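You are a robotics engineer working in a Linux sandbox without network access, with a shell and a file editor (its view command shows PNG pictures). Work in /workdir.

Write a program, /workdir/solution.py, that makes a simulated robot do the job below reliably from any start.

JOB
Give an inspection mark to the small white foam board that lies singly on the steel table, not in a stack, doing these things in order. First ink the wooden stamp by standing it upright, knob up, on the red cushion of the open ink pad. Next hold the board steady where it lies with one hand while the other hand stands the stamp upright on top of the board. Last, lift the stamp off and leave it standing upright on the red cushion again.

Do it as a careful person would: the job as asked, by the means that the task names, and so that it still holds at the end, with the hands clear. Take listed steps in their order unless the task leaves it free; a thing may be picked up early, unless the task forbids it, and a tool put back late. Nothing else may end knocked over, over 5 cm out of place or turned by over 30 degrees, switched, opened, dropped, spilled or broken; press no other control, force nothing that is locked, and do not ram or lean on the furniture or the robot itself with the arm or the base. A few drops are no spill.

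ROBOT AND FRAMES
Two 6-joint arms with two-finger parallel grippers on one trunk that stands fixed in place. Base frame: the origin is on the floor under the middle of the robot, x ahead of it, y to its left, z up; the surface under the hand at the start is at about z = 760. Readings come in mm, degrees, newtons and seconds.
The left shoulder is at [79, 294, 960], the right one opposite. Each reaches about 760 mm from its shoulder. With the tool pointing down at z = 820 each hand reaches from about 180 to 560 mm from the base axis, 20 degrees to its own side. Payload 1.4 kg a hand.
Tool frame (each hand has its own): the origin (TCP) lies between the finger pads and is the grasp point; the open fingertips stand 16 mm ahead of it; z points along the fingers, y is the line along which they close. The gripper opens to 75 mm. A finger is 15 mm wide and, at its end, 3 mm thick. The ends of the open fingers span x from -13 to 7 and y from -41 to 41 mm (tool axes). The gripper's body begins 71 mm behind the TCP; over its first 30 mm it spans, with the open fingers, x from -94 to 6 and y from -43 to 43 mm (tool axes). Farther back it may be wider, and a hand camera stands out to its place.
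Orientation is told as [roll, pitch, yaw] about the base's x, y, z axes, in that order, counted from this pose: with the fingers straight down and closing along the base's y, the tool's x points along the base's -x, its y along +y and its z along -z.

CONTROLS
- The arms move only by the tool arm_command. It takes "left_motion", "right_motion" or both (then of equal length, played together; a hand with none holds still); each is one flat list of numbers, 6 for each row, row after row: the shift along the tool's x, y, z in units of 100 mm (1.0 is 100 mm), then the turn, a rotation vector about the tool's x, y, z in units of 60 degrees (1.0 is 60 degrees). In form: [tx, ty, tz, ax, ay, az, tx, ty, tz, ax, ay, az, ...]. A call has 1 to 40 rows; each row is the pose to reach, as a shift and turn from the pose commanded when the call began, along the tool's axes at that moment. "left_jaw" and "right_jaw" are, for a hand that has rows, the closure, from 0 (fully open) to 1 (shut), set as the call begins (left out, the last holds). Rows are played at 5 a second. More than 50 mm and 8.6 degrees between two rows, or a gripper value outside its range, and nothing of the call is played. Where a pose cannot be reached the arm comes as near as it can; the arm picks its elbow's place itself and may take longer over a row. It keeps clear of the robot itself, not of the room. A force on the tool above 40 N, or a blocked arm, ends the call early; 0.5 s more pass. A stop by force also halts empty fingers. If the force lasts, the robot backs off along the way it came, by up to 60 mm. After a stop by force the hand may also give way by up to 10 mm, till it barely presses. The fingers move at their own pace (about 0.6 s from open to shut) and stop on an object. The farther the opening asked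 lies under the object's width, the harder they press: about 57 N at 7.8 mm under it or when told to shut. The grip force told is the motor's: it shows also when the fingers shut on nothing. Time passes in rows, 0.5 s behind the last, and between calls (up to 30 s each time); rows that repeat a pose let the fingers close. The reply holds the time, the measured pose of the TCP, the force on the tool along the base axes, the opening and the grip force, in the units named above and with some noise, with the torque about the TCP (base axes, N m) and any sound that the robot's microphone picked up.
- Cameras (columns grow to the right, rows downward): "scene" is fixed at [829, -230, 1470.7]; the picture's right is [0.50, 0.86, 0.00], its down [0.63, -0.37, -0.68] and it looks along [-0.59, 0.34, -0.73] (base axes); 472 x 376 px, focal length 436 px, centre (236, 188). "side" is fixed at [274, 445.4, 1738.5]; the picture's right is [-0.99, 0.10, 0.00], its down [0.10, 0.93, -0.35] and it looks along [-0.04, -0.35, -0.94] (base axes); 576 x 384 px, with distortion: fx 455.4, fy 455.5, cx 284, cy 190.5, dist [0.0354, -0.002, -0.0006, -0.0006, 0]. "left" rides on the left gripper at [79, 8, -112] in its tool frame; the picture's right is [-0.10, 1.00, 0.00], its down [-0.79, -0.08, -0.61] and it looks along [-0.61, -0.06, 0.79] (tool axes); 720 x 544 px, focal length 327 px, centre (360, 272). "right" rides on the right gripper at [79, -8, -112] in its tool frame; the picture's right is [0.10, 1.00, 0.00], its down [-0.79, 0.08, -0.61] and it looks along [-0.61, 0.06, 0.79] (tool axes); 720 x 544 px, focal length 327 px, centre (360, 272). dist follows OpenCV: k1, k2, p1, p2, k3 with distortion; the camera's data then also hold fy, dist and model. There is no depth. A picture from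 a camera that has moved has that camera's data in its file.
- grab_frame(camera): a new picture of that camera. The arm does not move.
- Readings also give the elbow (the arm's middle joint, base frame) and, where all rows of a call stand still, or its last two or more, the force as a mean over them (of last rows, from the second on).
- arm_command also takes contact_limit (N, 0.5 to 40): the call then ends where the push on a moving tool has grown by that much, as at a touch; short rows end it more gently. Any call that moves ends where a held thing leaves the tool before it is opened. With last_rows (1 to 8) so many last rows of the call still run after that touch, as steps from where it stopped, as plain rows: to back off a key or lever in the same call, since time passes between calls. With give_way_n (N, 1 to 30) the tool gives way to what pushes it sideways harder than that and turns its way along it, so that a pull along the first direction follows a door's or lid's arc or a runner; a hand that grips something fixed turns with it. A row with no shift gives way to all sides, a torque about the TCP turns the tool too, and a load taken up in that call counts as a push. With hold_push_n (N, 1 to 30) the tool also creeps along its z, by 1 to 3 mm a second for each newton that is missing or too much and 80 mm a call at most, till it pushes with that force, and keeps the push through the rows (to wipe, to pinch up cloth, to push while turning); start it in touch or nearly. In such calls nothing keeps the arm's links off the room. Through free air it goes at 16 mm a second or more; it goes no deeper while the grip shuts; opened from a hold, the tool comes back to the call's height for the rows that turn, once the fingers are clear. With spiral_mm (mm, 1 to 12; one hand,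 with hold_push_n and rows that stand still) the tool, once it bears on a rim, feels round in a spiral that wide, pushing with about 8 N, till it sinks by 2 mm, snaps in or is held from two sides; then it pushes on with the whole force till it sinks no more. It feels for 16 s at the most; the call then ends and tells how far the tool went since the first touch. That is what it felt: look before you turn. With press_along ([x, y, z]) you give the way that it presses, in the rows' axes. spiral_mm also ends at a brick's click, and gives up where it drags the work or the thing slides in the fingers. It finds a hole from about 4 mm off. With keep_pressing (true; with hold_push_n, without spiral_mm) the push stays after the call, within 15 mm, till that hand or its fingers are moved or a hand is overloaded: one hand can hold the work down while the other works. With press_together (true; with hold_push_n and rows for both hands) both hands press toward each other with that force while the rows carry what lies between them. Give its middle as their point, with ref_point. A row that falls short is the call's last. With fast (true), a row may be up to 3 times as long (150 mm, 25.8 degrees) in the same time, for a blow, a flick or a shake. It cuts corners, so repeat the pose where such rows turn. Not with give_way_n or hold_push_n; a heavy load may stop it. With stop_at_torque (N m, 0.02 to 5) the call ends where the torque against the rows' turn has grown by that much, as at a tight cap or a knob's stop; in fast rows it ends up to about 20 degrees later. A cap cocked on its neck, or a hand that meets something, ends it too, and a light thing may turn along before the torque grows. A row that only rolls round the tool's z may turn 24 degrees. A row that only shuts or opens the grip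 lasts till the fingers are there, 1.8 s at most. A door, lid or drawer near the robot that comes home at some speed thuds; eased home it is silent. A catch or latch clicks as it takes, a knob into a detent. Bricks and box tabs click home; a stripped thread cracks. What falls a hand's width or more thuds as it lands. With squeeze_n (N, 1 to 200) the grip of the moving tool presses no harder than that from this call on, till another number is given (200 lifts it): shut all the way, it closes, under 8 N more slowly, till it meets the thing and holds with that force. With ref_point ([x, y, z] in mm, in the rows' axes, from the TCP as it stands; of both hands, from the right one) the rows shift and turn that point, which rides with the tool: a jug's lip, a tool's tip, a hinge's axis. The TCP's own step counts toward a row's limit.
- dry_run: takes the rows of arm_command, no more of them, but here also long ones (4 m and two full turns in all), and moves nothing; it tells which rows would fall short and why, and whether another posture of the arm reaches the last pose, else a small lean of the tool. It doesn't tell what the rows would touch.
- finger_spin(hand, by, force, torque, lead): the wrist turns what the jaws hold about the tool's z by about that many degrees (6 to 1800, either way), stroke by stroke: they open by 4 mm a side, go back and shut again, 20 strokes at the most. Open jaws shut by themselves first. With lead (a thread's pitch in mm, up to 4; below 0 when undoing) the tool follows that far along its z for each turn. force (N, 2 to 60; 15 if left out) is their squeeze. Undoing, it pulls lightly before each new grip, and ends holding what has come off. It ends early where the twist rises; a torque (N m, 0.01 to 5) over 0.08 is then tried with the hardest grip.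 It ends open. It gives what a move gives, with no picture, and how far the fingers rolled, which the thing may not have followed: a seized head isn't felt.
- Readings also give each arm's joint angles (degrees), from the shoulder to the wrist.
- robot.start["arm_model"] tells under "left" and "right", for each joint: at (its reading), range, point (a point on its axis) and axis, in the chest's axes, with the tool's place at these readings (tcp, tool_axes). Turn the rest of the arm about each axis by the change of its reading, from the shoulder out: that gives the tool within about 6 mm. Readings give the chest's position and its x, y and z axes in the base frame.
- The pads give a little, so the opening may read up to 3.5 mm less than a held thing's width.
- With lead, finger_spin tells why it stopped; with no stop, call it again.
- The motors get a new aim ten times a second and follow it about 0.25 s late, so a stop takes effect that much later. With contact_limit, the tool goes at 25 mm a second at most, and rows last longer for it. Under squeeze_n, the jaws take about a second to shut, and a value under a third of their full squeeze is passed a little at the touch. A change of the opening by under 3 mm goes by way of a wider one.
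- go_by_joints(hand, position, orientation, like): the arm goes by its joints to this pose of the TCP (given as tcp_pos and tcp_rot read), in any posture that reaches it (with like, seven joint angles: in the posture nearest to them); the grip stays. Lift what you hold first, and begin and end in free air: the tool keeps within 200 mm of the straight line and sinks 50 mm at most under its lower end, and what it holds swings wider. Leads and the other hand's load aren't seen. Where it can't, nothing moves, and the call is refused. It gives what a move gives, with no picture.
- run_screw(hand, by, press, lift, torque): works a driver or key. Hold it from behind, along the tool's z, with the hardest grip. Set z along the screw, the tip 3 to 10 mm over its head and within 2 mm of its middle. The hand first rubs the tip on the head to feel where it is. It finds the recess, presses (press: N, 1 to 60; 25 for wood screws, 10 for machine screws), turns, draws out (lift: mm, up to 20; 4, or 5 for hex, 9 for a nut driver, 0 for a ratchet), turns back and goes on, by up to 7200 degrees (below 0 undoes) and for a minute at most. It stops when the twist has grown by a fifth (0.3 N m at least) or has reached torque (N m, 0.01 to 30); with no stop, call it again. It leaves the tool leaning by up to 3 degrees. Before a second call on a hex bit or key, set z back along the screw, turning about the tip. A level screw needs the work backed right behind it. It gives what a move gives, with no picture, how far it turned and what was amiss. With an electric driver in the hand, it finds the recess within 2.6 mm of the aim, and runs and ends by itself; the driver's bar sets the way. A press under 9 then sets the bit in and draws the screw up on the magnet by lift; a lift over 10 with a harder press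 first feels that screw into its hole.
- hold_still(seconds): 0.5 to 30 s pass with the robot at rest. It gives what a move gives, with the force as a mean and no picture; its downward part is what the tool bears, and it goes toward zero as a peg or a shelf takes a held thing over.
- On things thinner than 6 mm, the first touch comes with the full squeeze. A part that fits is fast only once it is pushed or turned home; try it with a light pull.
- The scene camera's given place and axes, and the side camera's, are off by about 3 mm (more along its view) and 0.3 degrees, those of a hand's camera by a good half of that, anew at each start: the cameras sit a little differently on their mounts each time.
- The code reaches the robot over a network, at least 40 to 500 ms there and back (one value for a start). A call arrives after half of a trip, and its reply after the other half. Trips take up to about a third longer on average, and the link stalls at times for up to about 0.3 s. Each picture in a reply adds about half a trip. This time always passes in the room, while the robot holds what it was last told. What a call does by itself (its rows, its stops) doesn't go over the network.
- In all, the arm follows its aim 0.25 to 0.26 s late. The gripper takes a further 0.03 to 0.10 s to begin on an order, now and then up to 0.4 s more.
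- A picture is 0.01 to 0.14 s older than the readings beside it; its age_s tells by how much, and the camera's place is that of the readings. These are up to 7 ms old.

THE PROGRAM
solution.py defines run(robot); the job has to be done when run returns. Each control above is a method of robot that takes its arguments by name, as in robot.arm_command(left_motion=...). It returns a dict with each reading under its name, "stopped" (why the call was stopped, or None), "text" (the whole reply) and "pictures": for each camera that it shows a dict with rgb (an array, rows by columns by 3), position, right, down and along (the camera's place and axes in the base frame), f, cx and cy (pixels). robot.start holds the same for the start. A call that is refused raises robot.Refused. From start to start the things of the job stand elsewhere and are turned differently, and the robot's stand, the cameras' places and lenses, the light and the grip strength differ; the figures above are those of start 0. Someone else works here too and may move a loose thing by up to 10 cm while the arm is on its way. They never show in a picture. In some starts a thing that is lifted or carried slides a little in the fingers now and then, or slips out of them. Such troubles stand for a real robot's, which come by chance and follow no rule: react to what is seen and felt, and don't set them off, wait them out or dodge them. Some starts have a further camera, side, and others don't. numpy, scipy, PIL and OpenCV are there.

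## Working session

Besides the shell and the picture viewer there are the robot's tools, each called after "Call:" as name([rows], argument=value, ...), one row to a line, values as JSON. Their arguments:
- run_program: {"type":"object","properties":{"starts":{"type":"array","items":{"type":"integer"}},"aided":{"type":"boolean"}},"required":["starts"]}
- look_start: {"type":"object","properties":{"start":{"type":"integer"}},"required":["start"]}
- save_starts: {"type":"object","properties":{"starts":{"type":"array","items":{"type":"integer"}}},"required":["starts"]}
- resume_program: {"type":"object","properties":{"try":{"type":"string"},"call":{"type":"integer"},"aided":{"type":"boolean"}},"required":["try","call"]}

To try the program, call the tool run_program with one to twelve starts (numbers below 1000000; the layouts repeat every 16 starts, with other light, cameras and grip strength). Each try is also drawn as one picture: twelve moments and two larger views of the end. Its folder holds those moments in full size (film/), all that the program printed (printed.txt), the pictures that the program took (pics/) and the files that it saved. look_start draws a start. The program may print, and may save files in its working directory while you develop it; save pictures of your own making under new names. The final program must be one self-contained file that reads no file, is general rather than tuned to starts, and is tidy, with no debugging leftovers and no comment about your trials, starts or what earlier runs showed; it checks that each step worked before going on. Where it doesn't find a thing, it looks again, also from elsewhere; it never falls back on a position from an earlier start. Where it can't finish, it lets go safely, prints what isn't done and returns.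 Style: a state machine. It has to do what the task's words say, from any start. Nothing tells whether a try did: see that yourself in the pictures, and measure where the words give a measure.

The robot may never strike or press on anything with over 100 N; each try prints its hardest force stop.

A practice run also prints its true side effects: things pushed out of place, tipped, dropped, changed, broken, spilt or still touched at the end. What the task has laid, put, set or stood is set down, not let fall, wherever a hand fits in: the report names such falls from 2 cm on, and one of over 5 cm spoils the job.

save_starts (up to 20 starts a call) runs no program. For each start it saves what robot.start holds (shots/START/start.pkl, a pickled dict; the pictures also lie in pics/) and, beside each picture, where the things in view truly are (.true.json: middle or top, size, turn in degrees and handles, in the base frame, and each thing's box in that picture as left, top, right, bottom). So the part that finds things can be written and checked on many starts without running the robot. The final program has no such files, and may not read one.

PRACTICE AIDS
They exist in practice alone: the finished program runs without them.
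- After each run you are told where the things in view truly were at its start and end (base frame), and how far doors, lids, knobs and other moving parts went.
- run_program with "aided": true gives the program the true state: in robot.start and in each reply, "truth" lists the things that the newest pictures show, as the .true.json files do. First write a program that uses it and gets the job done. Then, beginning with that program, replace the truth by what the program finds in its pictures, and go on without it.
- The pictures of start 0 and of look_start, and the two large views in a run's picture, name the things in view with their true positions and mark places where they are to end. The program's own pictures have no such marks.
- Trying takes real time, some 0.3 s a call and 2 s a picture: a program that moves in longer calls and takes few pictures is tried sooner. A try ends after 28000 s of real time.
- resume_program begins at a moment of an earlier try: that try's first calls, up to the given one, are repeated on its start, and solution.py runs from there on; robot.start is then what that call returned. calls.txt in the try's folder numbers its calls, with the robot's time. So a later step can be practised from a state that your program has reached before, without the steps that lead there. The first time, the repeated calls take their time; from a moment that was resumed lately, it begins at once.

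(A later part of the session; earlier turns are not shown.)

Call:
run_program(starts=[14,11], aided=true)

```text
start 14: the program ran to its end; ended at 196 s after 99 calls; force stops 0; side effects: none; picture: runs/014_start14/film.png
truly, at the start (base frame, mm): inspection stamp middle [387.0, -210.0, 798.0], turned 141.0 degrees; ink pad top [262.0, 211.0, 774.0], turned -78.0 degrees; white foam block middle [531.0, -106.0, 777.0], turned -100.0 degrees; ink pad middle [297.0, 219.0, 768.0], turned -78.0 degrees; count key middle [489.0, -258.0, 797.0], slid to -0.0 (shut 0.0, open 5.0); zero key middle [489.0, -297.0, 797.0], slid to -0.0 (shut 0.0, open 5.0); tally counter middle [505.0, -275.0, 783.0], turned -90.0 degrees; check scale tare button middle [496.0, -511.0, 779.0], slid to -0.0 (shut 0.0, open 2.0); second hooked bottom flap middle [530.0, 406.0, 773.0], turned to 2.5 degrees (shut 90.0, open 0.0); second hooked bottom flap middle [543.0, 408.0, 789.0], turned to 3.7 degrees (shut 90.0, open 0.0); second hooked bottom flap middle [541.0, 410.0, 786.0], turned to 3.5 degrees (shut 90.0, open 0.0); second hooked bottom flap middle [532.0, 408.0, 770.0], turned to 2.2 degrees (shut 90.0, open 0.0); check scale middle [585.0, -460.0, 769.0], turned -93.0 degrees; second hooked bottom flap middle [540.0, 412.0, 783.0], turned to 2.7 degrees (shut 90.0, open 0.0); second hooked bottom flap middle [539.0, 413.0, 779.0], turned to 2.5 degrees (shut 90.0, open 0.0); second hooked bottom flap middle [559.0, 407.0, 791.0], turned to 2.5 degrees (shut 90.0, open 0.0)
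truly, at the end (base frame, mm): inspection stamp middle [260.0, 208.0, 812.0], turned 105.0 degrees; ink pad top [267.0, 207.0, 774.0], turned -78.0 degrees; white foam block middle [532.0, -105.0, 777.0], turned -100.0 degrees; ink pad middle [302.0, 215.0, 768.0], turned -78.0 degrees; zero key middle [489.0, -297.0, 797.0], slid to -0.0 (shut 0.0, open 5.0); count key middle [489.0, -258.0, 797.0], slid to -0.0 (shut 0.0, open 5.0); check scale tare button middle [496.0, -511.0, 779.0], slid to -0.0 (shut 0.0, open 2.0); tally counter middle [505.0, -275.0, 783.0], turned -90.0 degrees; gold label sticker middle [495.0, -595.0, 760.0], turned -90.0 degrees; check scale middle [585.0, -460.0, 769.0], turned -93.0 degrees; gold label sticker middle [535.0, -595.0, 760.0], turned -90.0 degrees; gold label sticker middle [495.0, -635.0, 760.0], turned -90.0 degrees; sticker backing card middle [535.0, -615.0, 760.0], turned -90.0 degrees; gold label sticker middle [535.0, -635.0, 760.0], turned -90.0 degrees; gold label sticker middle [575.0, -595.0, 760.0], turned -90.0 degrees; gold label sticker middle [575.0, -635.0, 760.0], turned -90.0 degrees
truly, parts that move: count key slides from 0 (shut) to 5 (open) mm: -0 at the start, -0 to -0 on the way, -0 at the end; zero key slides from 0 (shut) to 5 (open) mm: -0 at the start, -0 to -0 on the way, -0 at the end; check scale tare button slides from 0 (shut) to 2 (open) mm: -0 at the start, -0 to -0 on the way, -0 at the end; second hooked bottom flap turns from 90 (shut) to 0 (open) degrees: 2.5 at the start, 2.5 to 2.5 on the way, 2.5 at the end; second hooked bottom flap turns from 90 (shut) to 0 (open) degrees: 3.7 at the start, 3.7 to 3.7 on the way, 3.7 at the end; second hooked bottom flap turns from 90 (shut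) to 0 (open) degrees: 3.5 at the start, 3.5 to 3.5 on the way, 3.5 at the end; second hooked bottom flap turns from 90 (shut) to 0 (open) degrees: 2.2 at the start, 2.2 to 2.2 on the way, 2.2 at the end; second hooked bottom flap turns from 90 (shut) to 0 (open) degrees: 2.7 at the start, 2.7 to 2.7 on the way, 2.7 at the end
Could not hold the board: the right hand does not get to its place.
The board is marked, and the stamp stands on its cushion.

start 11: the program ran to its end; ended at 141 s after 78 calls; force stops 0; side effects: none; picture: runs/014_start11/film.png
truly, at the start (base frame, mm): inspection stamp middle [434.0, -161.0, 798.0], turned 15.0 degrees; ink pad top [390.0, 252.0, 774.0], turned -38.0 degrees; white foam block middle [421.0, 15.0, 777.0], turned -25.0 degrees; ink pad middle [412.0, 281.0, 768.0], turned -38.0 degrees; check scale tare button middle [496.0, -511.0, 779.0], slid to -0.0 (shut 0.0, open 2.0); zero key middle [489.0, -297.0, 797.0], slid to -0.0 (shut 0.0, open 5.0); count key middle [489.0, -258.0, 797.0], slid to -0.0 (shut 0.0, open 5.0); gold label sticker middle [495.0, -595.0, 760.0], turned -90.0 degrees; tally counter middle [505.0, -275.0, 783.0], turned -90.0 degrees; second hooked bottom flap middle [530.0, 406.0, 773.0], turned to 2.5 degrees (shut 90.0, open 0.0); second hooked bottom flap middle [543.0, 408.0, 789.0], turned to 3.7 degrees (shut 90.0, open 0.0); second hooked bottom flap middle [541.0, 410.0, 786.0], turned to 3.5 degrees (shut 90.0, open 0.0); second hooked bottom flap middle [540.0, 412.0, 783.0], turned to 2.7 degrees (shut 90.0, open 0.0); second hooked bottom flap middle [539.0, 413.0, 779.0], turned to 2.5 degrees (shut 90.0, open 0.0); second hooked bottom flap middle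 [559.0, 407.0, 791.0], turned to 2.5 degrees (shut 90.0, open 0.0); second hooked bottom flap middle [538.0, 415.0, 776.0], turned to 2.3 degrees (shut 90.0, open 0.0)
truly, at the end (base frame, mm): inspection stamp middle [391.0, 253.0, 812.0], turned 142.0 degrees; ink pad top [392.0, 252.0, 774.0], turned -38.0 degrees; white foam block middle [420.0, 14.0, 777.0], turned -25.0 degrees; ink pad middle [414.0, 281.0, 768.0], turned -38.0 degrees; zero key middle [489.0, -297.0, 797.0], slid to -0.0 (shut 0.0, open 5.0); count key middle [489.0, -258.0, 797.0], slid to -0.0 (shut 0.0, open 5.0); tally counter middle [505.0, -275.0, 783.0], turned -90.0 degrees; check scale tare button middle [496.0, -511.0, 779.0], slid to -0.0 (shut 0.0, open 2.0); bottom tongue flap middle [539.0, 430.0, 791.0], turned to -3.5 degrees (shut 90.0, open 0.0); bottom tongue flap middle [537.0, 431.0, 788.0], turned to -3.8 degrees (shut 90.0, open 0.0); second hooked bottom flap middle [530.0, 406.0, 773.0], turned to 2.5 degrees (shut 90.0, open 0.0); bottom tongue flap middle [528.0, 428.0, 775.0], turned to -2.6 degrees (shut 90.0, open 0.0); second hooked bottom flap middle [543.0, 408.0, 789.0], turned to 3.7 degrees (shut 90.0, open 0.0); bottom tongue flap middle [536.0, 433.0, 785.0], turned to -3.2 degrees (shut 90.0, open 0.0); second hooked bottom flap middle [541.0, 410.0, 786.0], turned to 3.5 degrees (shut 90.0, open 0.0); bottom tongue flap middle [535.0, 435.0, 781.0], turned to -2.5 degrees (shut 90.0, open 0.0)
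truly, parts that move: check scale tare button slides from 0 (shut) to 2 (open) mm: -0 at the start, -0 to -0 on the way, -0 at the end; zero key slides from 0 (shut) to 5 (open) mm: -0 at the start, -0 to -0 on the way, -0 at the end; count key slides from 0 (shut) to 5 (open) mm: -0 at the start, -0 to -0 on the way, -0 at the end; second hooked bottom flap turns from 90 (shut) to 0 (open) degrees: 2.5 at the start, 2.5 to 2.5 on the way, 2.5 at the end; second hooked bottom flap turns from 90 (shut) to 0 (open) degrees: 3.7 at the start, 3.7 to 3.7 on the way, 3.7 at the end; second hooked bottom flap turns from 90 (shut) to 0 (open) degrees: 3.5 at the start, 3.5 to 3.5 on the way, 3.5 at the end; second hooked bottom flap turns from 90 (shut) to 0 (open) degrees: 2.7 at the start, 2.7 to 2.7 on the way, 2.7 at the end; second hooked bottom flap turns from 90 (shut) to 0 (open) degrees: 2.5 at the start, 2.5 to 2.5 on the way, 2.5 at the end
The board is marked, and the stamp stands on its cushion.
```

```bash
cd /workdir && grep -E 'glide|settle|failed|travel|touch|==' runs/014_start14/dbg.txt | sed 's/  */ /g; s/\[ /[/g' | cut -c1-900 | head -75
```

```text
[0 t 0] == survey
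[2 t 4] l travel [0.3 -1.3 -0.5 -0.2 -0.1 -0.0] q [20.0 -1.0 104.0 69.0 -1.0 5.0]
[4 t 7] r travel [-1.6 -0.4 -1.4 -0.0 0.2 0.2] q [-20.0 -1.0 104.0 69.0 1.0 -5.0]
[6 t 7] == fetch
[8 t 17] r travel [-0.0 -1.4 1.0 -0.2 0.3 -0.4] q [4.0 3.0 121.0 39.0 25.0 -53.0]
[12 t 21] r glide [1.1 0.1 -0.3 0.1 -0.1 0.1] lag [0.4 -0.7 0.2 0.4 -0.7 0.4] F [2.8, -1.2, -1.2]
[12 t 21] r settle [1.1 0.1 -0.3 0.1 -0.1 0.1]
[14 t 26] r glide [-1.4 -2.3 -0.7 -0.3 0.4 -0.2] lag [0.1 -0.8 -0.5 -0.2 -0.4 0.0] F [0.0, -0.4, -2.5]
[15 t 26] == ink
[18 t 35] r glide [-1.0 -0.8 -0.3 -0.0 -0.3 -0.1] lag [0.2 0.8 -0.9 0.3 -0.3 0.3] F [-1.7, -5.7, 0.6]
[18 t 35] r settle [-1.0 -0.8 -0.3 -0.0 -0.3 -0.1]
[19 t 37] r touch_down [-1.5 0.2 -0.3 -0.1 0.2 0.0] F [0.1, -2.2, 3.8]
[23 t 41] == hold
[26 t 56] r travel [-1.4 3.5 -4.8 -0.1 0.5 -0.1] q [5.0 48.0 58.0 66.0 32.0 -74.0]
[31 t 64] r glide [-0.0 1.5 -2.1 0.3 -0.4 -0.1] lag [0.1 1.1 -0.6 0.7 0.5 0.2] F [6.6, -0.4, 1.3]
[32 t 65] r glide [-4.4 -3.0 -6.2 -0.4 0.9 0.2] lag [-0.1 0.9 -1.0 0.6 -0.3 -0.1] F [-5.1, 0.1, 0.3]
[33 t 66] r glide [3.0 1.7 6.7 0.2 -0.4 0.3] lag [0.0 -1.1 0.5 -0.4 0.3 0.3] F [-2.6, -0.8, -2.3]
[34 t 67] r glide [5.5 -0.0 6.1 0.2 -1.1 -0.0] lag [-0.0 -0.9 0.3 -0.4 -0.3 0.3] F [11.8, 1.3, -0.1]
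[34 t 67] failed r settle [5.5 -0.0 6.1 0.2 -1.1 -0.0] q [8.0 52.0 64.0 51.0 30.0 -68.0] cmd [8.3 51.0 64.7 50.7 30.0 -67.6] | time: 66.9 ; left_tcp_pos: [299.2, 388.9, 984.1] ; left_tcp_rot: [-0.2, -8.1, 15.1] ; left_ft_force: [0.2, -0.2, 0.8] ; left_wrist_torque: [0.01, 0.03, 0.04] ; left_grip_width: 74.9 ; left_finger_force: 0.0 ; left_joint angles: [-20.1, -1.6, 0.0, 104.4, 69.2, 89.1, -4.9] ; left_elbow: [71.4, 302.9, 1223.9] ; right_tcp_pos: [557.5, -178.0, 832.2] ; right_tcp_rot: [-1.2, -32.6, 80.0] ; right_ft_force: [11.8, 1.3, -0.1] ; right_wrist_torque: [-0.02, 0.1, 0.02] ; right_grip_width: 0.9 ; right_finger_force: 0.0 ; right_joint angles: [8.3, 51.8, 0.0, 64.6, 50.9, 59.7, -67.8] ; right_elbow: [285.9, -266.1, 1123.4] ; right joints allow a turn about the tool's z of: [190.0, -50.0] ; chest position: [-0.0, 0.1, 959.9] ; chest axes: [[1.0, 0.0, 0.0], [0.0, 1.0, 0.0], [0.0, 
[34 t 67] == recover
[34 t 67] == survey
[36 t 76] r travel [-0.2 -0.7 1.7 -0.2 -0.7 -0.0] q [-21.0 -3.0 104.0 70.0 3.0 -5.0]
[38 t 76] == hold
[40 t 91] r travel [0.7 -0.1 -3.1 0.3 -0.1 0.1] q [5.0 48.0 59.0 64.0 31.0 -73.0]
[45 t 99] r glide [-0.6 0.9 -1.0 0.0 0.2 0.2] lag [0.1 0.8 0.5 -0.4 0.4 -0.2] F [0.4, 0.4, 1.3]
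[45 t 99] r settle [-0.6 0.9 -1.0 0.0 0.2 0.2]
[49 t 105] == mark
[51 t 114] l travel [-0.6 1.7 -0.0 0.3 -0.3 0.3] q [23.0 -21.0 148.0 55.0 -52.0 93.0]
[55 t 118] l glide [-4.1 0.2 -4.5 0.3 1.3 -0.1] lag [0.0 -0.6 0.4 0.1 0.1 -0.3] F [1.4, 1.3, 0.3]
[56 t 119] l glide [1.2 0.1 1.9 0.0 -0.5 -0.4] lag [-0.3 -0.4 -0.2 -0.8 -0.1 -0.5] F [0.4, 0.2, -1.8]
[57 t 120] l glide [2.5 0.5 1.3 0.1 -0.9 0.3] lag [-0.0 0.0 0.2 0.1 -0.1 -0.0] F [-0.8, -0.5, 3.5]
[58 t 121] l glide [0.3 0.2 -0.5 0.0 0.0 0.2] lag [-0.0 -0.1 -0.3 0.5 -0.2 -0.3] F [1.5, -0.1, -0.8]
[58 t 121] l settle [0.3 0.2 -0.5 0.0 0.0 0.2]
[60 t 126] l glide [-2.6 -0.1 -2.9 0.1 0.5 -0.3] lag [-0.0 -0.7 -0.6 0.5 -0.2 -0.4] F [-0.6, -0.5, -3.5]
[65 t 136] l glide [-2.5 1.5 -5.7 0.9 0.8 0.4] lag [-0.0 0.5 -0.1 -0.4 -1.0 -0.0] F [0.0, 0.1, 1.8]
[66 t 137] l glide [1.8 -4.5 8.3 -1.0 -1.0 -0.4] lag [-0.1 -0.5 -0.2 -0.0 -0.6 0.4] F [4.8, -3.2, 0.3]
[67 t 138] l glide [-2.0 -0.9 2.4 0.0 0.6 -0.3] lag [-0.0 0.3 1.0 -0.4 0.2 -0.1] F [5.2, -3.0, 0.1]
[68 t 139] l glide [-1.8 1.1 -0.8 0.5 0.8 0.1] lag [-0.0 -0.8 1.6 -1.3 0.2 0.0] F [-0.6, 0.4, 1.0]
[68 t 139] l settle [-1.8 1.1 -0.8 0.5 0.8 0.1]
[70 t 143] l touch_down [-3.4 -0.6 -4.1 -0.8 0.5 -0.4] F [3.4, -0.6, 4.6]
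[76 t 149] l glide [-1.7 1.2 -8.4 0.1 0.4 -0.0] lag [-0.1 -1.2 0.6 -0.2 0.4 0.4] F [8.8, -4.8, -1.2]
[77 t 150] l glide [2.0 -0.9 1.8 -0.2 -0.7 0.0] lag [-0.1 -1.0 -0.3 0.3 0.2 0.3] F [0.3, 0.8, -1.9]
[78 t 151] l glide [0.4 -0.4 4.2 -0.3 -0.2 -0.2] lag [-0.1 0.5 0.1 -0.1 -0.4 -0.1] F [-7.1, 3.1, 1.2]
[79 t 152] l glide [-0.3 0.9 0.0 -0.1 0.2 -0.1] lag [-0.2 0.5 0.6 -0.5 0.5 -0.2] F [1.6, -0.7, 0.5]
[79 t 152] l settle [-0.3 0.9 0.0 -0.1 0.2 -0.1]
[81 t 157] l glide [-3.3 1.2 -6.2 0.2 0.6 -0.1] lag [-0.1 -1.0 -1.2 0.5 -0.2 -0.2] F [-1.0, 0.6, -3.3]
[82 t 157] == put_back
[85 t 166] l glide [-0.1 2.1 1.2 0.1 -0.7 0.2] lag [-0.8 -0.3 0.2 -0.9 0.7 -0.8] F [3.8, 2.7, -0.1]
[86 t 167] l glide [5.9 -1.3 2.9 0.1 -0.7 0.3] lag [-0.3 0.0 -0.6 0.2 0.2 0.1] F [-3.2, -1.1, -2.3]
[87 t 168] l glide [-0.3 -0.4 -0.1 0.1 0.5 0.1] lag [0.3 -0.5 0.4 0.3 -0.7 0.1] F [1.7, -0.3, -0.2]
[87 t 168] l settle [-0.3 -0.4 -0.1 0.1 0.5 0.1]
[88 t 170] l touch_down [0.2 -3.2 -1.4 -1.5 -0.1 -0.3] F [-0.9, 0.6, 5.7]
[92 t 175] == survey
[94 t 185] l travel [1.1 -0.9 2.3 0.0 -0.3 -0.8] q [17.0 -8.0 107.0 67.0 0.0 4.0]
[95 t 186] r glide [-0.3 -0.7 -3.8 -0.1 0.3 0.1] lag [-0.0 -0.9 -0.6 0.3 -0.4 -0.0] F [5.3, 0.0, -2.4]
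[97 t 195] r travel [-0.2 1.1 2.0 0.0 -0.3 0.3] q [-21.0 -2.0 104.0 71.0 3.0 -5.0]
```

```bash
cd /workdir && wc -l src/* && cat src/a_geometry.py src/d_hands.py
```

```text
  194 src/a_geometry.py
  444 src/b_vision.py
   52 src/c_terrain.py
  248 src/d_hands.py
  191 src/e_plans.py
  315 src/f_job.py
 1444 total
"""Ink the stamp, mark the single foam board while holding it, and leave the stamp on its pad.

The fixed cameras give a first plan of the table. Each grasp and each set-down is then steered
by the working hand's camera, by fitting the outlines of the things; the same fit tells how far
the hand truly lies from its readings. Poses are 4 x 4 matrices in the base frame, in mm; angles
are in degrees.
"""
import contextlib
import enum
import itertools
from collections import namedtuple

import cv2
import numpy as np
from scipy.spatial.distance import cdist
from scipy.spatial.transform import Rotation

HANDS = ("left", "right")
TABLE = 760.0


class Setback(Exception):
    """A step did not work; the hands are to be freed and the table looked at anew."""


# ---------------------------------------------------------------- poses

def shift(x=0.0, y=0.0, z=0.0):
    """Translation; takes arrays too."""
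    offset = np.stack(np.broadcast_arrays(x, y, z), -1)
    pose = np.tile(np.eye(4), offset.shape[:-1] + (1, 1))
    pose[..., :3, 3] = offset
    return pose


def turn(axis, degrees):
    """Rotation about "x", "y" or "z"; takes arrays too."""
    angle = np.radians(degrees)
    i, j = {"x": (1, 2), "y": (2, 0), "z": (0, 1)}[axis]
    pose = np.tile(np.eye(4), np.shape(angle) + (1, 1))
    pose[..., i, i] = pose[..., j, j] = np.cos(angle)
    pose[..., j, i] = np.sin(angle)
    pose[..., i, j] = -np.sin(angle)
    return pose


def nudged(pose, change):
    """The pose shifted by change[:3] and turned on the spot by the rotation vector change[3:]."""
    result = np.array(pose, float)
    result[..., :3, 3] += change[:3]
    result[..., :3, :3] = cv2.Rodrigues(np.radians(change[3:]))[0] @ result[..., :3, :3]
    return result


def difference(start, end):
    """The change that nudges start to end."""
    rotation = Rotation.from_matrix(end[:3, :3] @ start[:3, :3].T)
    return np.r_[end[:3, 3] - start[:3, 3], rotation.as_rotvec(degrees=True)]


def gap(start, end):
    """Distance and angle between two poses."""
    change = difference(start, end)
    return np.linalg.norm(change[:3]), np.linalg.norm(change[3:])


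def place(pose, points):
    """Points given in the pose's frame, in the frame that the pose is given in."""
    return points @ np.swapaxes(pose[..., :3, :3], -1, -2) + pose[..., None, :3, 3]


def heading(pose, axis=0):
    return np.degrees(np.arctan2(pose[..., 1, axis], pose[..., 0, axis]))


def lean(pose):
    """Angle of the pose's z from the vertical."""
    return np.degrees(np.arccos(np.clip(pose[..., 2, 2], -1, 1)))


def wrap(degrees, period=360.0):
    return (degrees + period / 2) % period - period / 2


def corners(xs, ys, zs):
    return np.array(list(itertools.product(xs, ys, zs)), float)


# ---------------------------------------------------------------- the arms

FINGERS_DOWN = turn("y", 180)
ARM_FOOT = {"left": (60.0, 300.0, 960.0), "right": (60.0, -300.0, 960.0)}
SHOULDER_OUT, UPPER_ARM, FOREARM, FOREARM_CRANK, WRIST = 20.0, 264.0, 252.24, 13.76, 74.0
WRIST_TO_TOOL = turn("y", 90) @ shift(44.0, 0.0, 166.3)
BEAM = np.array([[-130.0, -440.0, 790.0], [162.0, 440.0, 853.0]])   # the arms stand on it

# The joints, alike for both arms: swing, shoulder, elbow, wrist pitch, wrist yaw, roll.
JOINT_LIMITS = np.array([[-130, -70, 32, -85, -75, -112], [130, 110, 170, 85, 75, 112]], float)
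JOINT_EASE = np.array([[-90, -20, 60, -60, -30, -60], [90, 80, 150, 72, 30, 60]], float)
JOINT_STIFFNESS = np.array([80.0, 80.0, 80.0, 10.0, 10.0, 10.0])    # N m per radian
JOINT_DRAG = np.array([0.2, 0.5, 0.5, 0.3, 0.3, 0.25])              # lag that friction leaves


def aim(azimuth, tilt):
    """Tool orientation: fingers down, then tilted to point toward the azimuth."""
    return turn("z", azimuth) @ turn("y", -np.asarray(tilt)) @ FINGERS_DOWN


def joints_for(hand, tool):
    """Inverse kinematics for any array of poses; NaN where the arm is too short."""
    wrist = (tool @ np.linalg.inv(WRIST_TO_TOOL))
    x, y, z = np.moveaxis(wrist[..., :3, 3] - ARM_FOOT[hand], -1, 0)
    swing = np.degrees(np.arctan2(y, x))
    local = turn("z", -swing) @ wrist
    pitch = np.arctan2(-local[..., 2, 0], local[..., 0, 0])
    yaw = np.degrees(np.arcsin(np.clip(local[..., 1, 0], -1, 1)))
    roll = np.degrees(np.arctan2(-local[..., 1, 2], local[..., 1, 1]))
    out = np.hypot(x, y) - SHOULDER_OUT - WRIST * np.cos(pitch)
    up = z + WRIST * np.sin(pitch)
    span = np.hypot(out, up)
    with np.errstate(invalid="ignore"):
        inner = np.arccos((UPPER_ARM ** 2 + FOREARM ** 2 - span ** 2) / (2 * UPPER_ARM * FOREARM))
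        rise = np.arccos((UPPER_ARM ** 2 + span ** 2 - FOREARM ** 2) / (2 * UPPER_ARM * span))
    shoulder = 90 - np.degrees(np.arctan2(up, out) + rise)
    elbow = 180 + FOREARM_CRANK - np.degrees(inner)
    bend = wrap(np.degrees(pitch) - shoulder - elbow + 90)
    return np.stack([swing, shoulder, elbow, bend, yaw, roll], -1)


def links_at(hand, joints):
    """Forward kinematics: frames of the upper arm, the forearm, the wrist and the tool."""
    swing, shoulder, elbow, bend, yaw, roll = np.moveaxis(joints, -1, 0)
    upper = shift(*ARM_FOOT[hand]) @ turn("z", swing) @ shift(SHOULDER_OUT) @ turn("y", shoulder)
    fore = upper @ shift(z=UPPER_ARM) @ turn("y", elbow - 90 - FOREARM_CRANK)
    wrist = fore @ shift(FOREARM) @ turn("y", bend + FOREARM_CRANK)
    tool = wrist @ shift(WRIST) @ turn("z", yaw) @ turn("x", roll) @ WRIST_TO_TOOL
    return upper, fore, wrist, tool


def tool_at(hand, joints):
    return links_at(hand, joints)[3]


def strain(joints):
    """0 for an easy posture, rising toward the joints' limits, infinite beyond them."""
    over = np.maximum((joints - JOINT_EASE[1]) / (JOINT_LIMITS[1] - JOINT_EASE[1]),
                      (joints - JOINT_EASE[0]) / (JOINT_LIMITS[0] - JOINT_EASE[0]))
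    return np.where((over <= 1).all(-1), (over.clip(0) ** 2).sum(-1), np.inf)


def hand_balls(opening):
    """Balls (x, y, z, radius) in the tool frame that enclose the hand and its camera."""
    finger = [(-2, 1, 10, 6), (-3, 2, 0, 10), (-6, 4, -15, 13), (-10, 8, -33, 17),
              (-32, 8, -40, 15), (-8, 15, -55, 18), (-42, 15, -58, 17), (-76, 15, -58, 17)]
    balls = [(x, side * (opening / 2 + y), z, r) for x, y, z, r in finger for side in (-1, 1)]
    balls += [(x, y, -76, 20) for x in (-12, -44, -76) for y in (-28, 0, 28)]
    balls += [(-44, 0, z, 33) for z in (-105, -135, -165, -190)]
    balls += [(0, 0, -116, 12), (25, 0, -118, 12), (52, 0, -120, 12), (87, 0, -122, 22)]
    return np.array(balls, float)


UPPER_BALLS = np.array([(0, 0, z, 48) for z in (70, 135, 200, 264)], float)
FORE_BALLS = np.array([(x, 0, 25 - x / 10, 45) for x in (40, 95, 150, 205)], float)
WRIST_BALLS = np.array([(0, 0, 0, 46), (42, 0, 40, 30), (55, 0, 72, 36), (76, 0, 55, 36),
                        (76, 0, 78, 36)], float)
UPPER_BALL_COUNT = len(UPPER_BALLS)
ARM_BALL_COUNT = len(UPPER_BALLS) + len(FORE_BALLS) + len(WRIST_BALLS)


def arm_balls(hand, joints, opening):
    """Centres (..., n, 3) and radii (n) of balls that enclose the whole arm."""
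    groups = (UPPER_BALLS, FORE_BALLS, WRIST_BALLS, hand_balls(opening))
    centres = [place(frame, group[:, :3]) for frame, group in zip(links_at(hand, joints), groups)]
    return np.concatenate(centres, -2), np.concatenate([group[:, 3] for group in groups])


def room_between(these, those):
    """Least distance of each posture in these (centres, radii) from all balls in those."""
    centres, radii = these
    others = those[0].reshape(-1, 3)
    other_radii = np.resize(those[1], len(others))
    nearest = (cdist(centres.reshape(-1, 3), others) - other_radii).min(1)
    return (nearest.reshape(centres.shape[:-1]) - radii).min(-1)


def room_to_beam(centres, radii):
    outside = np.maximum(BEAM[0] - centres, centres - BEAM[1]).clip(0)
    return (np.linalg.norm(outside, axis=-1) - radii).min(-1)


def beam_shadow(camera):
    """The x up to which the beam hides the table from a camera at that place."""
    x, z = camera[..., 0], camera[..., 2]
    return x + (BEAM[1, 0] - x).clip(0) * (z - TABLE) / (z - BEAM[1, 2]).clip(1) - (x - BEAM[1, 0]).clip(0)


# ---------------------------------------------------------------- moving

BRISK, GENTLE, SLOW = 40.0, 22.0, 8.0   # mm a row
ROW_TURN, ROWS_PER_CALL = 5.0, 40
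FULL_OPENING, OPENING, SQUEEZE = 75.0, 62.0, 40.0
CLEARANCE = 20.0                        # of the carried stamp over what lies under it
FINGERTIP = np.array([[-2.0, 0.0, 16.0]])
PARKED = {"left": shift(300, 390, 985) @ aim(15, 8), "right": shift(300, -390, 985) @ aim(-15, 8)}


def line(start, end, count=12):
    """Poses on the straight way from start to end."""
    change = difference(start, end)
    return np.array([nudged(start, share * change) for share in np.linspace(0, 1, count)])


def standoff(tool, share=1.0):
    """The pose from which the hand looks at its work and goes in."""
    return shift(z=20 * share) @ tool @ shift(z=-70 * share)


class Rig:
    """The robot, its latest readings and its cameras."""

    def __init__(self, robot):
        self.robot, self.readings = robot, robot.start
        pictures = robot.start["pictures"]
        self.fixed_cameras = [name for name in ("scene", "side") if name in pictures]
        self.hands = left, right = [Hand(self, name) for name in HANDS]
        left.other, right.other = right, left

    def call(self, control, **arguments):
        try:
            return getattr(self.robot, control)(**arguments)
        except self.robot.Refused as refusal:
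            raise Setback(f"{control} was refused: {refusal}") from None

    def act(self, control, **arguments):
        self.readings = self.call(control, **arguments)

    def picture(self, camera):
        return self.call("grab_frame", camera=camera)["pictures"][camera]

    def view(self, camera):
        """A new View from a fixed camera."""
        view = View(self.picture(camera))
        for hand in self.hands:
            view.shade(*hand.balls(), np.zeros(6))
        return view


class Hand:
    """One arm. It takes true poses, and allows for its error, its friction and its softness."""

    def __init__(self, rig, name):
        self.rig, self.name, self.other = rig, name, None
        self.error = np.zeros(6)                        # nudges the pose as read to the true one
        self.lag = np.array([-JOINT_DRAG, JOINT_DRAG])  # command less reading: falling, rising
        self.push = np.zeros(6)                         # angles commanded on top, to press
        self.commanded, self.in_step = self.pose_read, False
        self.grip = None                                # the tool in the held stamp's frame
        self.close_in = False                           # whether it is down among the things
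        picture = rig.readings["pictures"][name]
        self.mount = np.linalg.inv(self.pose_read) @ camera_pose(picture)
        self.grey = View(picture, None, self.mount, self.opening).grey

    def reading(self, what):
        return self.rig.readings[f"{self.name}_{what}"]

    @property
    def opening(self):
        return self.reading("grip_width")

    @property
    def pose_read(self):
        roll, pitch, yaw = self.reading("tcp_rot")
        return (shift(*self.reading("tcp_pos")) @ turn("z", yaw) @ turn("y", pitch)
                @ turn("x", roll) @ FINGERS_DOWN)

    @property
    def pose(self):
        return nudged(self.pose_read, self.error)

    @property
    def joints(self):
        return joints_for(self.name, self.pose_read)

    @property
    def stamp(self):
        """Pose of the held stamp."""
        return self.pose @ np.linalg.inv(self.grip)

    def joints_to(self, poses):
        return joints_for(self.name, nudged(poses, -self.error))

    def balls(self, joints=None, opening=None):
        return arm_balls(self.name, self.joints if joints is None else joints,
                         self.opening if opening is None else opening)

    def view(self):
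        """A new View from this hand's camera."""
        view = View(self.rig.picture(self.name), self.grey, self.mount, self.opening)
        view.hide_beam(self.error)
        view.shade(*self.other.balls(), self.error)
        return view

    def play(self, joints, **options):
        """Command these joint angles, one set a row."""
        tools = tool_at(self.name, joints)
        lead_in = int(max(np.divide(gap(self.commanded, tools[0]), (BRISK, ROW_TURN))))
        tools = np.vstack([line(self.commanded, tools[0], lead_in + 2)[1:-1], tools])
        for first in range(0, len(tools), ROWS_PER_CALL):
            batch = tools[first:first + ROWS_PER_CALL]
            steps = np.linalg.inv(self.commanded) @ batch
            turns = Rotation.from_matrix(steps[:, :3, :3]).as_rotvec(degrees=True)
            options[f"{self.name}_motion"] = np.c_[steps[:, :3, 3] / 100, turns / 60].ravel().tolist()
            self.rig.act("arm_command", **options)
            self.commanded = batch[-1]
            if self.rig.readings["stopped"]:
                self.stopped(self.rig.readings["stopped"])

    def stopped(self, reason):
        self.commanded, self.in_step, self.push = self.pose_read, False, np.zeros(6)
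        raise Setback(f"the {self.name} arm stopped short: {reason}")

    def get_in_step(self):
        """Make the pose last commanded a known one; the hand has to be in free air."""
        if not self.in_step:
            pose = self.pose_read
            self.rig.act("go_by_joints", hand=self.name, position=list(self.reading("tcp_pos")),
                         orientation=list(self.reading("tcp_rot")),
                         like=list(self.reading("joint angles")))
            self.commanded, self.in_step = pose, True

    def follow(self, path, pace, push=None):
        """Go through the joint angles of path, easing in and out.

        Each joint is commanded ahead by its lag. In free air the lag is measured anew at the end;
        on a way into contact, push holds the angles to add by then.
        """
        path = np.vstack([self.joints, path])
        if not np.isfinite(path).all():
            raise Setback(f"the {self.name} arm does not reach")
        tools = tool_at(self.name, path)
        steps = np.array([gap(*pair) for pair in zip(tools, tools[1:])]) / (pace, ROW_TURN)
        marks = np.r_[0, np.cumsum(steps.max(1) + 1e-6)]
        share = np.linspace(0, 1, int(1.5 * marks[-1]) + 3)
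        share = share * share * (3 - 2 * share)
        joints = np.array([np.interp(share * marks[-1], marks, angles) for angles in path.T]).T
        rising = (np.diff(joints, axis=0) > 0).astype(int)
        commands = joints[1:] + self.lag[rising, range(6)]
        before, self.push = self.push, np.zeros(6) if push is None else push
        self.play(commands + before + share[1:, None] * (self.push - before))
        if push is not None:
            return
        if gap(tools[-1], self.pose_read)[0] > 30:
            self.stopped("it is far from its aim")
        self.lag[rising[-1], range(6)] = (commands[-1] - self.joints).clip(-2, 2)

    def require_room(self, path, terrain):
        """Refuse a path that comes close to the other arm or to the table's things."""
        if not np.isfinite(path).all():
            raise Setback(f"the {self.name} arm does not reach")
        balls = self.balls(np.vstack([self.joints, path]))
        for room, least in ((room_between(balls, self.other.balls()), 8), (terrain.room(*balls), 0)):
            if room.min() < min(least, room[0] - 3):
                raise Setback(f"the {self.name} arm has no room")

    def travel(self, pose, terrain):
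        """Go a long way by the joints, in an arch."""
        self.back_off()
        self.get_in_step()
        share = np.linspace(0, 1, 21)[1:]
        path = self.joints + share[:, None] * (self.joints_to(pose) - self.joints)
        path[:, 1] -= min(6, gap(self.pose, pose)[0] / 40) * np.sin(np.pi * share)
        self.require_room(path, terrain)
        self.follow(path, BRISK)

    def park(self, terrain):
        if gap(self.pose, PARKED[self.name])[0] > 40:
            self.travel(PARKED[self.name], terrain)

    def go_in(self, pose):
        """Go from near the pose's standoff to the pose."""
        self.close_in = True
        halfway = standoff(pose, 0.5)
        way = np.vstack([line(self.pose, halfway)[1:], line(halfway, pose)[1:]])
        self.follow(self.joints_to(way), GENTLE)

    def back_off(self):
        """Leave the things by the way in, or else by raising the shoulder."""
        if self.push.any():
            self.glide(shift(z=CLEARANCE) @ self.pose, SLOW)
        if self.close_in:
            path = self.joints_to(line(self.pose, standoff(self.pose))[1:])
            if not np.isfinite(path).all():
                path = self.joints - np.linspace(1, 10, 10)[:, None] * np.eye(6)[1]
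            self.follow(path, GENTLE)
            self.close_in = False

    def glide(self, pose, pace=GENTLE):
        """Go in a straight line."""
        self.follow(self.joints_to(line(self.pose, pose)[1:]), pace)

    def settle(self, pose):
        """Go in a straight line and correct until the hand is there."""
        for _ in range(4):
            distance, angle = gap(self.pose, pose)
            if distance < 2 and angle < 1:
                return
            self.glide(pose)
        if gap(self.pose, pose)[0] > 6:
            raise Setback(f"the {self.name} hand does not get to its place")

    def press(self, pose, force):
        """Go to the pose, commanded so far beyond it that the fingertips push straight down."""
        path = self.joints_to(line(self.pose, pose)[1:])
        heights = place(tool_at(self.name, path[-1] + np.eye(7, 6) / 100), FINGERTIP)[:, 0, 2]
        levers = (heights[:6] - heights[6]) / np.radians(0.01) / 1000
        self.follow(path, SLOW / 2, -np.degrees(force * levers / JOINT_STIFFNESS))

    def touch_down(self, pose):
        """Sink to the pose and on, until what is held bears on something."""
        for depth in (6, 11, 16):
            self.press(shift(z=-depth) @ pose, 0)
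            if self.pose[2, 3] > pose[2, 3] - depth + 2.5:
                return
        raise Setback(f"the {self.name} hand met no surface")

    def bearing(self):
        """The upward force on the tool."""
        self.rig.act("hold_still", seconds=0.6)
        return self.reading("mean force")[2]

    def relax(self):
        """Take the push off, without moving."""
        self.play(np.linspace(joints_for(self.name, self.commanded), self.joints + self.lag.mean(0), 4))

    def set_opening(self, opening):
        if abs(self.opening - opening) < 3:
            return
        still = np.tile(joints_for(self.name, self.commanded), (7, 1))
        self.play(still, squeeze_n=SQUEEZE, **{f"{self.name}_jaw": 1 - opening / FULL_OPENING})

    def holds_something(self):
        return 8 < self.opening < KNOB_WIDTH + 6
```

```bash
cd /workdir && cat src/f_job.py
```

```text
# ---------------------------------------------------------------- the job

class State(enum.Enum):
    SURVEY = "clear the hands and look over the table"
    FETCH = "take the stamp"
    STOP_OVER = "stand the stamp where it is easier to take"
    INK = "ink the stamp on the cushion"
    HOLD = "hold the board"
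    MARK = "stand the stamp on the held board"
    RETURN = "leave the stamp on the cushion"
    RECOVER = "free the hands"
    DONE = "done"


MAX_STEPS, MAX_SETBACKS = 90, 12
HOLD_FORCE, FOAM_GIVE = 5.0, 11.0
LOOKOUTS = ((310, 300, 10), (330, 120, 10), (430, 120, 30), (330, -20, 20))     # x, y, tilt

Holding = namedtuple("Holding", "pose idle_force")


def stands_on(stamp, surface, half):
    """Whether the stamp is upright, with its whole foot on that level rectangle."""
    foot = place(stamp, block(STAMP_HALF, 0, 0))
    return (lean(stamp) < 7 and abs(stamp[2, 3] - surface[2, 3]) < 7
            and within(surface, half, foot).min() > -1)


class Job:
    """The state machine. Each state's method returns the next state or raises Setback."""

    def __init__(self, robot):
        self.rig = Rig(robot)
        self.hands = self.rig.hands
        self.things = {}                    # poses; the stamp's is left out while it is held
        self.clutter = np.zeros(CELLS.shape[:2], bool)
        self.transfer = self.marking = self.holding = None
        self.inked = self.marked = False

    def run(self):
        steps = {State.SURVEY: self.survey, State.FETCH: self.fetch,
                 State.STOP_OVER: self.stop_over, State.INK: self.ink, State.HOLD: self.hold,
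                 State.MARK: self.mark, State.RETURN: self.put_back, State.RECOVER: self.recover}
        state, setbacks = State.SURVEY, 0
        for _ in range(MAX_STEPS):
            try:
                state = steps[state]()
            except Setback as setback:
                print(f"Could not {state.value}: {setback}.")
                state, setbacks = State.RECOVER, setbacks + 1
            if state is State.DONE:
                print("The board is marked, and the stamp stands on its cushion.")
                return
            if setbacks > MAX_SETBACKS:
                break
        self.give_up()

    # ------------------------------------------------------------ states

    def survey(self):
        self.locate_all()
        if not self.inked or not stands_on(self.things["stamp"], self.things["pad"], TRAY_HALF):
            return State.FETCH
        return State.DONE if self.marked else State.HOLD

    def fetch(self):
        self.transfer, to_cushion = plan_transfer(self.hands, self.things, self.terrain("stamp"))
        self.transfer.hand.other.park(self.terrain())
        if not self.pick(self.transfer.hand, self.transfer.grip):
            return State.FETCH
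        if not to_cushion:
            return State.STOP_OVER
        return State.RETURN if self.marked else State.INK

    def stop_over(self):
        self.stand_on_table(self.transfer.hand, self.transfer.goal)
        return State.FETCH

    def ink(self):
        self.stand_on_cushion(self.transfer.hand, self.transfer.goal)
        self.inked = True
        return State.HOLD

    def hold(self):
        self.marking = plan_marking(self.hands, self.things, self.terrain("stamp"), self.terrain())
        holder = self.marking.stamper.other
        holder.other.park(self.terrain())
        holder.set_opening(FULL_OPENING)
        holder.travel(standoff(self.things["board"] @ self.marking.hold), self.terrain())
        if not self.look(holder, "board"):
            return State.HOLD
        holder.set_opening(0)
        holder.go_in(shift(z=22) @ self.things["board"] @ self.marking.hold)
        if not self.look(holder, "board"):
            return State.HOLD
        self.press_on_board(holder, self.things["board"] @ self.marking.hold)
        return State.MARK

    def mark(self):
        stamper, holder = self.marking.stamper, self.marking.stamper.other
        if not self.pick(stamper, self.marking.grip):
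            raise Setback("the stamp has been moved")
        pressed_top = shift(z=-FOAM_GIVE) @ self.things["board"]
        goal = pressed_top @ self.marking.mark
        view = self.carry(stamper, goal)
        stamper.error = error_by_pressed_board(view, pressed_top, stamper.error)
        if not foam_around(view, goal, stamper.error):
            raise Setback("the board is not under the stamp")
        self.require_hold(holder)
        self.stand(stamper, goal)
        if not stands_on(self.things["stamp"], pressed_top, BOARD_HALF):
            raise Setback("the stamp does not stand on the board")
        self.require_hold(holder)
        self.marked = True
        self.grasp(stamper, self.marking.grip)
        return State.RETURN

    def put_back(self):
        hand = next(hand for hand in self.hands if hand.grip is not None)
        self.stand_on_cushion(hand, self.transfer.goal)
        return State.SURVEY

    def recover(self):
        for hand in self.hands:
            if hand.grip is not None and hand.holds_something():
                self.put_down_nearby(hand)
            hand.grip = None
        return State.SURVEY

    def give_up(self):
        for hand in sorted(self.hands, key=lambda hand: hand.grip is None):
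            with contextlib.suppress(Setback):
                if hand.grip is not None and hand.holds_something():
                    self.lower_and_let_go(hand)
                self.clear_away(hand)
        left_undone = ([State.INK] * (not self.inked) + [State.MARK] * (not self.marked)
                       + [State.RETURN])
        print("Not done: " + "; ".join(state.value for state in left_undone) + ".")

    # ------------------------------------------------------------ looking

    def terrain(self, *without):
        return Terrain(self.things, self.clutter, without)

    def locate_all(self):
        """Clear the hands away and find the three things."""
        for hand in sorted(self.hands, key=lambda hand: hand.opening < 5):
            self.clear_away(hand)
        views = [self.rig.view(camera) for camera in self.rig.fixed_cameras]
        for name in ("board", "pad", "stamp"):
            self.locate(name, views, self.hands)
        self.clutter = np.any([clutter_in(view, self.things) for view in views], axis=0)

    def locate(self, name, views, free_hands):
        """Find a thing in the fixed cameras' views, or else with the free hands' cameras."""
        best = Sighting(None, None, 0.0)
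        for view in views:
            if best.quality < SURE:
                best = better(best, find(view, name, np.zeros(6), self.things))
        for (x, y, tilt), hand in itertools.product(LOOKOUTS, free_hands):
            if best.quality >= LIKELY:
                break
            side = 1 if hand.name == "left" else -1
            azimuth = np.degrees(np.arctan2(side * y - ARM_FOOT[hand.name][1], x))
            hand.travel(shift(x, side * y, 990) @ aim(azimuth, tilt), self.terrain())
            best = better(best, find(hand.view(), name, hand.error, self.things))
            hand.park(self.terrain())
        if best.quality < FAINT:
            raise Setback(f"the {name} is nowhere to be seen")
        self.things[name] = settled(best.pose)

    def look(self, hand, name, view=None):
        """Place a thing and the hand exactly, by its camera; False if the thing has moved."""
        sighting = find(view or hand.view(), name, hand.error, self.things)
        before = self.things[name]
        if sighting.quality < (LIKELY if moved(before, sighting.pose) else FAINT):
            if hand.grip is None:
                raise Setback(f"the {name} is not where it was")
            self.locate(name, [self.rig.view(camera) for camera in self.rig.fixed_cameras], [])
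            return False
        self.things[name], hand.error = settled(sighting.pose), sighting.error
        return not moved(before, sighting.pose)

    def look_at_grip(self, hand):
        """Measure how the stamp sits in the fingers; return the view, with the stamp shaded."""
        if not hand.holds_something():
            raise Setback("the stamp is not in the fingers")
        view = hand.view()
        sighting = find_held(view, hand.stamp, hand.error)
        if sighting.quality < FAINT:
            raise Setback("the stamp does not show in the fingers")
        hand.grip = np.linalg.inv(sighting.pose) @ hand.pose
        view.shaded |= view.silhouette(STAMP_PARTS, sighting.pose, hand.error)
        return view

    def require_hold(self, holder):
        force = holder.bearing() - self.holding.idle_force
        if force < HOLD_FORCE / 3 or gap(self.holding.pose, holder.pose)[0] > 8:
            raise Setback("the board is not held")

    # ------------------------------------------------------------ handling

    def clear_away(self, hand):
        if hand.close_in and hand.opening > 5:
            hand.set_opening(OPENING)
        hand.back_off()
        hand.park(self.terrain())

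    def press_on_board(self, holder, pose):
        """Press the fingertips on the board, whose top gives way."""
        holder.settle(shift(z=16) @ pose)
        holder.press(shift(z=5) @ pose, 0)
        idle_force = holder.bearing()
        for push in (HOLD_FORCE, HOLD_FORCE + 2, HOLD_FORCE + 4):
            holder.press(shift(z=-FOAM_GIVE) @ pose, push)
            sunk = pose[2, 3] - holder.pose[2, 3]
            if sunk > 2 * FOAM_GIVE:
                break
            if holder.bearing() - idle_force > 0.75 * HOLD_FORCE:
                self.holding = Holding(holder.pose, idle_force)
                return
        raise Setback("the fingertips do not bear on the board")

    def pick(self, hand, grip):
        """Take the stamp by its knob and lift it; False if it turns out to be elsewhere."""
        hand.back_off()
        hand.set_opening(OPENING)
        hand.travel(standoff(self.things["stamp"] @ grip), self.terrain("stamp"))
        if not self.look(hand, "stamp"):
            return False
        hand.go_in(self.things["stamp"] @ grip)
        if not self.look(hand, "stamp"):
            return False
        self.grasp(hand, grip)
        return True

    def grasp(self, hand, grip):
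        """With the open fingers round the knob, shut them and lift."""
        hand.settle(self.things["stamp"] @ grip)
        hand.set_opening(0)
        if not hand.holds_something():
            raise Setback("the fingers missed the knob")
        hand.grip = np.linalg.inv(self.things.pop("stamp")) @ hand.pose
        hand.glide(shift(z=CLEARANCE) @ hand.pose, SLOW)
        self.look_at_grip(hand)

    def carry(self, hand, goal):
        """Carry the stamp to above the goal; return the hand's view there."""
        terrain = self.terrain()
        path = hand.joints_to(carry_path(hand.stamp, goal, terrain) @ hand.grip)
        hand.require_room(path, terrain)
        hand.follow(path, GENTLE)
        return self.look_at_grip(hand)

    def stand(self, hand, goal):
        """From above the goal, set the stamp down, let go of it and see where it stands."""
        for _ in range(3):
            hand.settle(shift(z=12) @ goal @ hand.grip)
            hand.touch_down(goal @ hand.grip)
            self.look_at_grip(hand)
            miss = difference(goal, hand.stamp)
            if np.hypot(*miss[:2]) < 8 and np.linalg.norm(miss[3:]) < 9:
                break
            hand.glide(shift(z=CLEARANCE) @ hand.pose, SLOW)
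            self.look_at_grip(hand)
        else:
            raise Setback("the stamp does not come down square")
        self.let_go(hand)
        sighting = find_held(hand.view(), self.things["stamp"], hand.error)
        if sighting.quality < FAINT or lean(sighting.pose) > 7:
            raise Setback("the stamp did not stay upright")
        self.things["stamp"] = settled(shift(z=goal[2, 3] - sighting.pose[2, 3]) @ sighting.pose)
        hand.error[2] += goal[2, 3] - sighting.pose[2, 3]

    def let_go(self, hand):
        hand.relax()
        self.things["stamp"], hand.grip = hand.stamp, None
        hand.set_opening(OPENING)

    def stand_on_table(self, hand, goal):
        self.carry(hand, goal)
        self.stand(hand, goal)

    def stand_on_cushion(self, hand, like_pose):
        self.things["pad"] = like(self.things["pad"], like_pose)
        if not any(self.look(hand, "pad", self.carry(hand, self.things["pad"])) for _ in range(3)):
            raise Setback("the pad is not where it was")
        self.stand(hand, self.things["pad"])
        if not stands_on(self.things["stamp"], self.things["pad"], CUSHION_HALF - 2):
            raise Setback("the stamp is not wholly on the cushion")

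    def put_down_nearby(self, hand):
        """Stand the held stamp on a bare spot, or failing that leave it where it is."""
        terrain = self.terrain()
        goals = free_spots(terrain)
        costs = burden(hand, goals @ hand.grip, terrain) + 4 * way_cost(hand.stamp, goals)
        with contextlib.suppress(Setback):
            for (index,) in cheapest(costs, 30):
                if can_carry(hand, hand.grip, hand.stamp, goals[index], terrain):
                    return self.stand_on_table(hand, goals[index])
        if hand.grip is not None and hand.holds_something():
            self.lower_and_let_go(hand)

    def lower_and_let_go(self, hand):
        box = place(hand.stamp, STAMP_BOX)
        drop = box[:, 2].min() - surface_under(box, self.things).max()
        with contextlib.suppress(Setback):
            hand.touch_down(shift(z=-drop) @ hand.pose)
        self.let_go(hand)


def run(robot):
    Job(robot).run()
```

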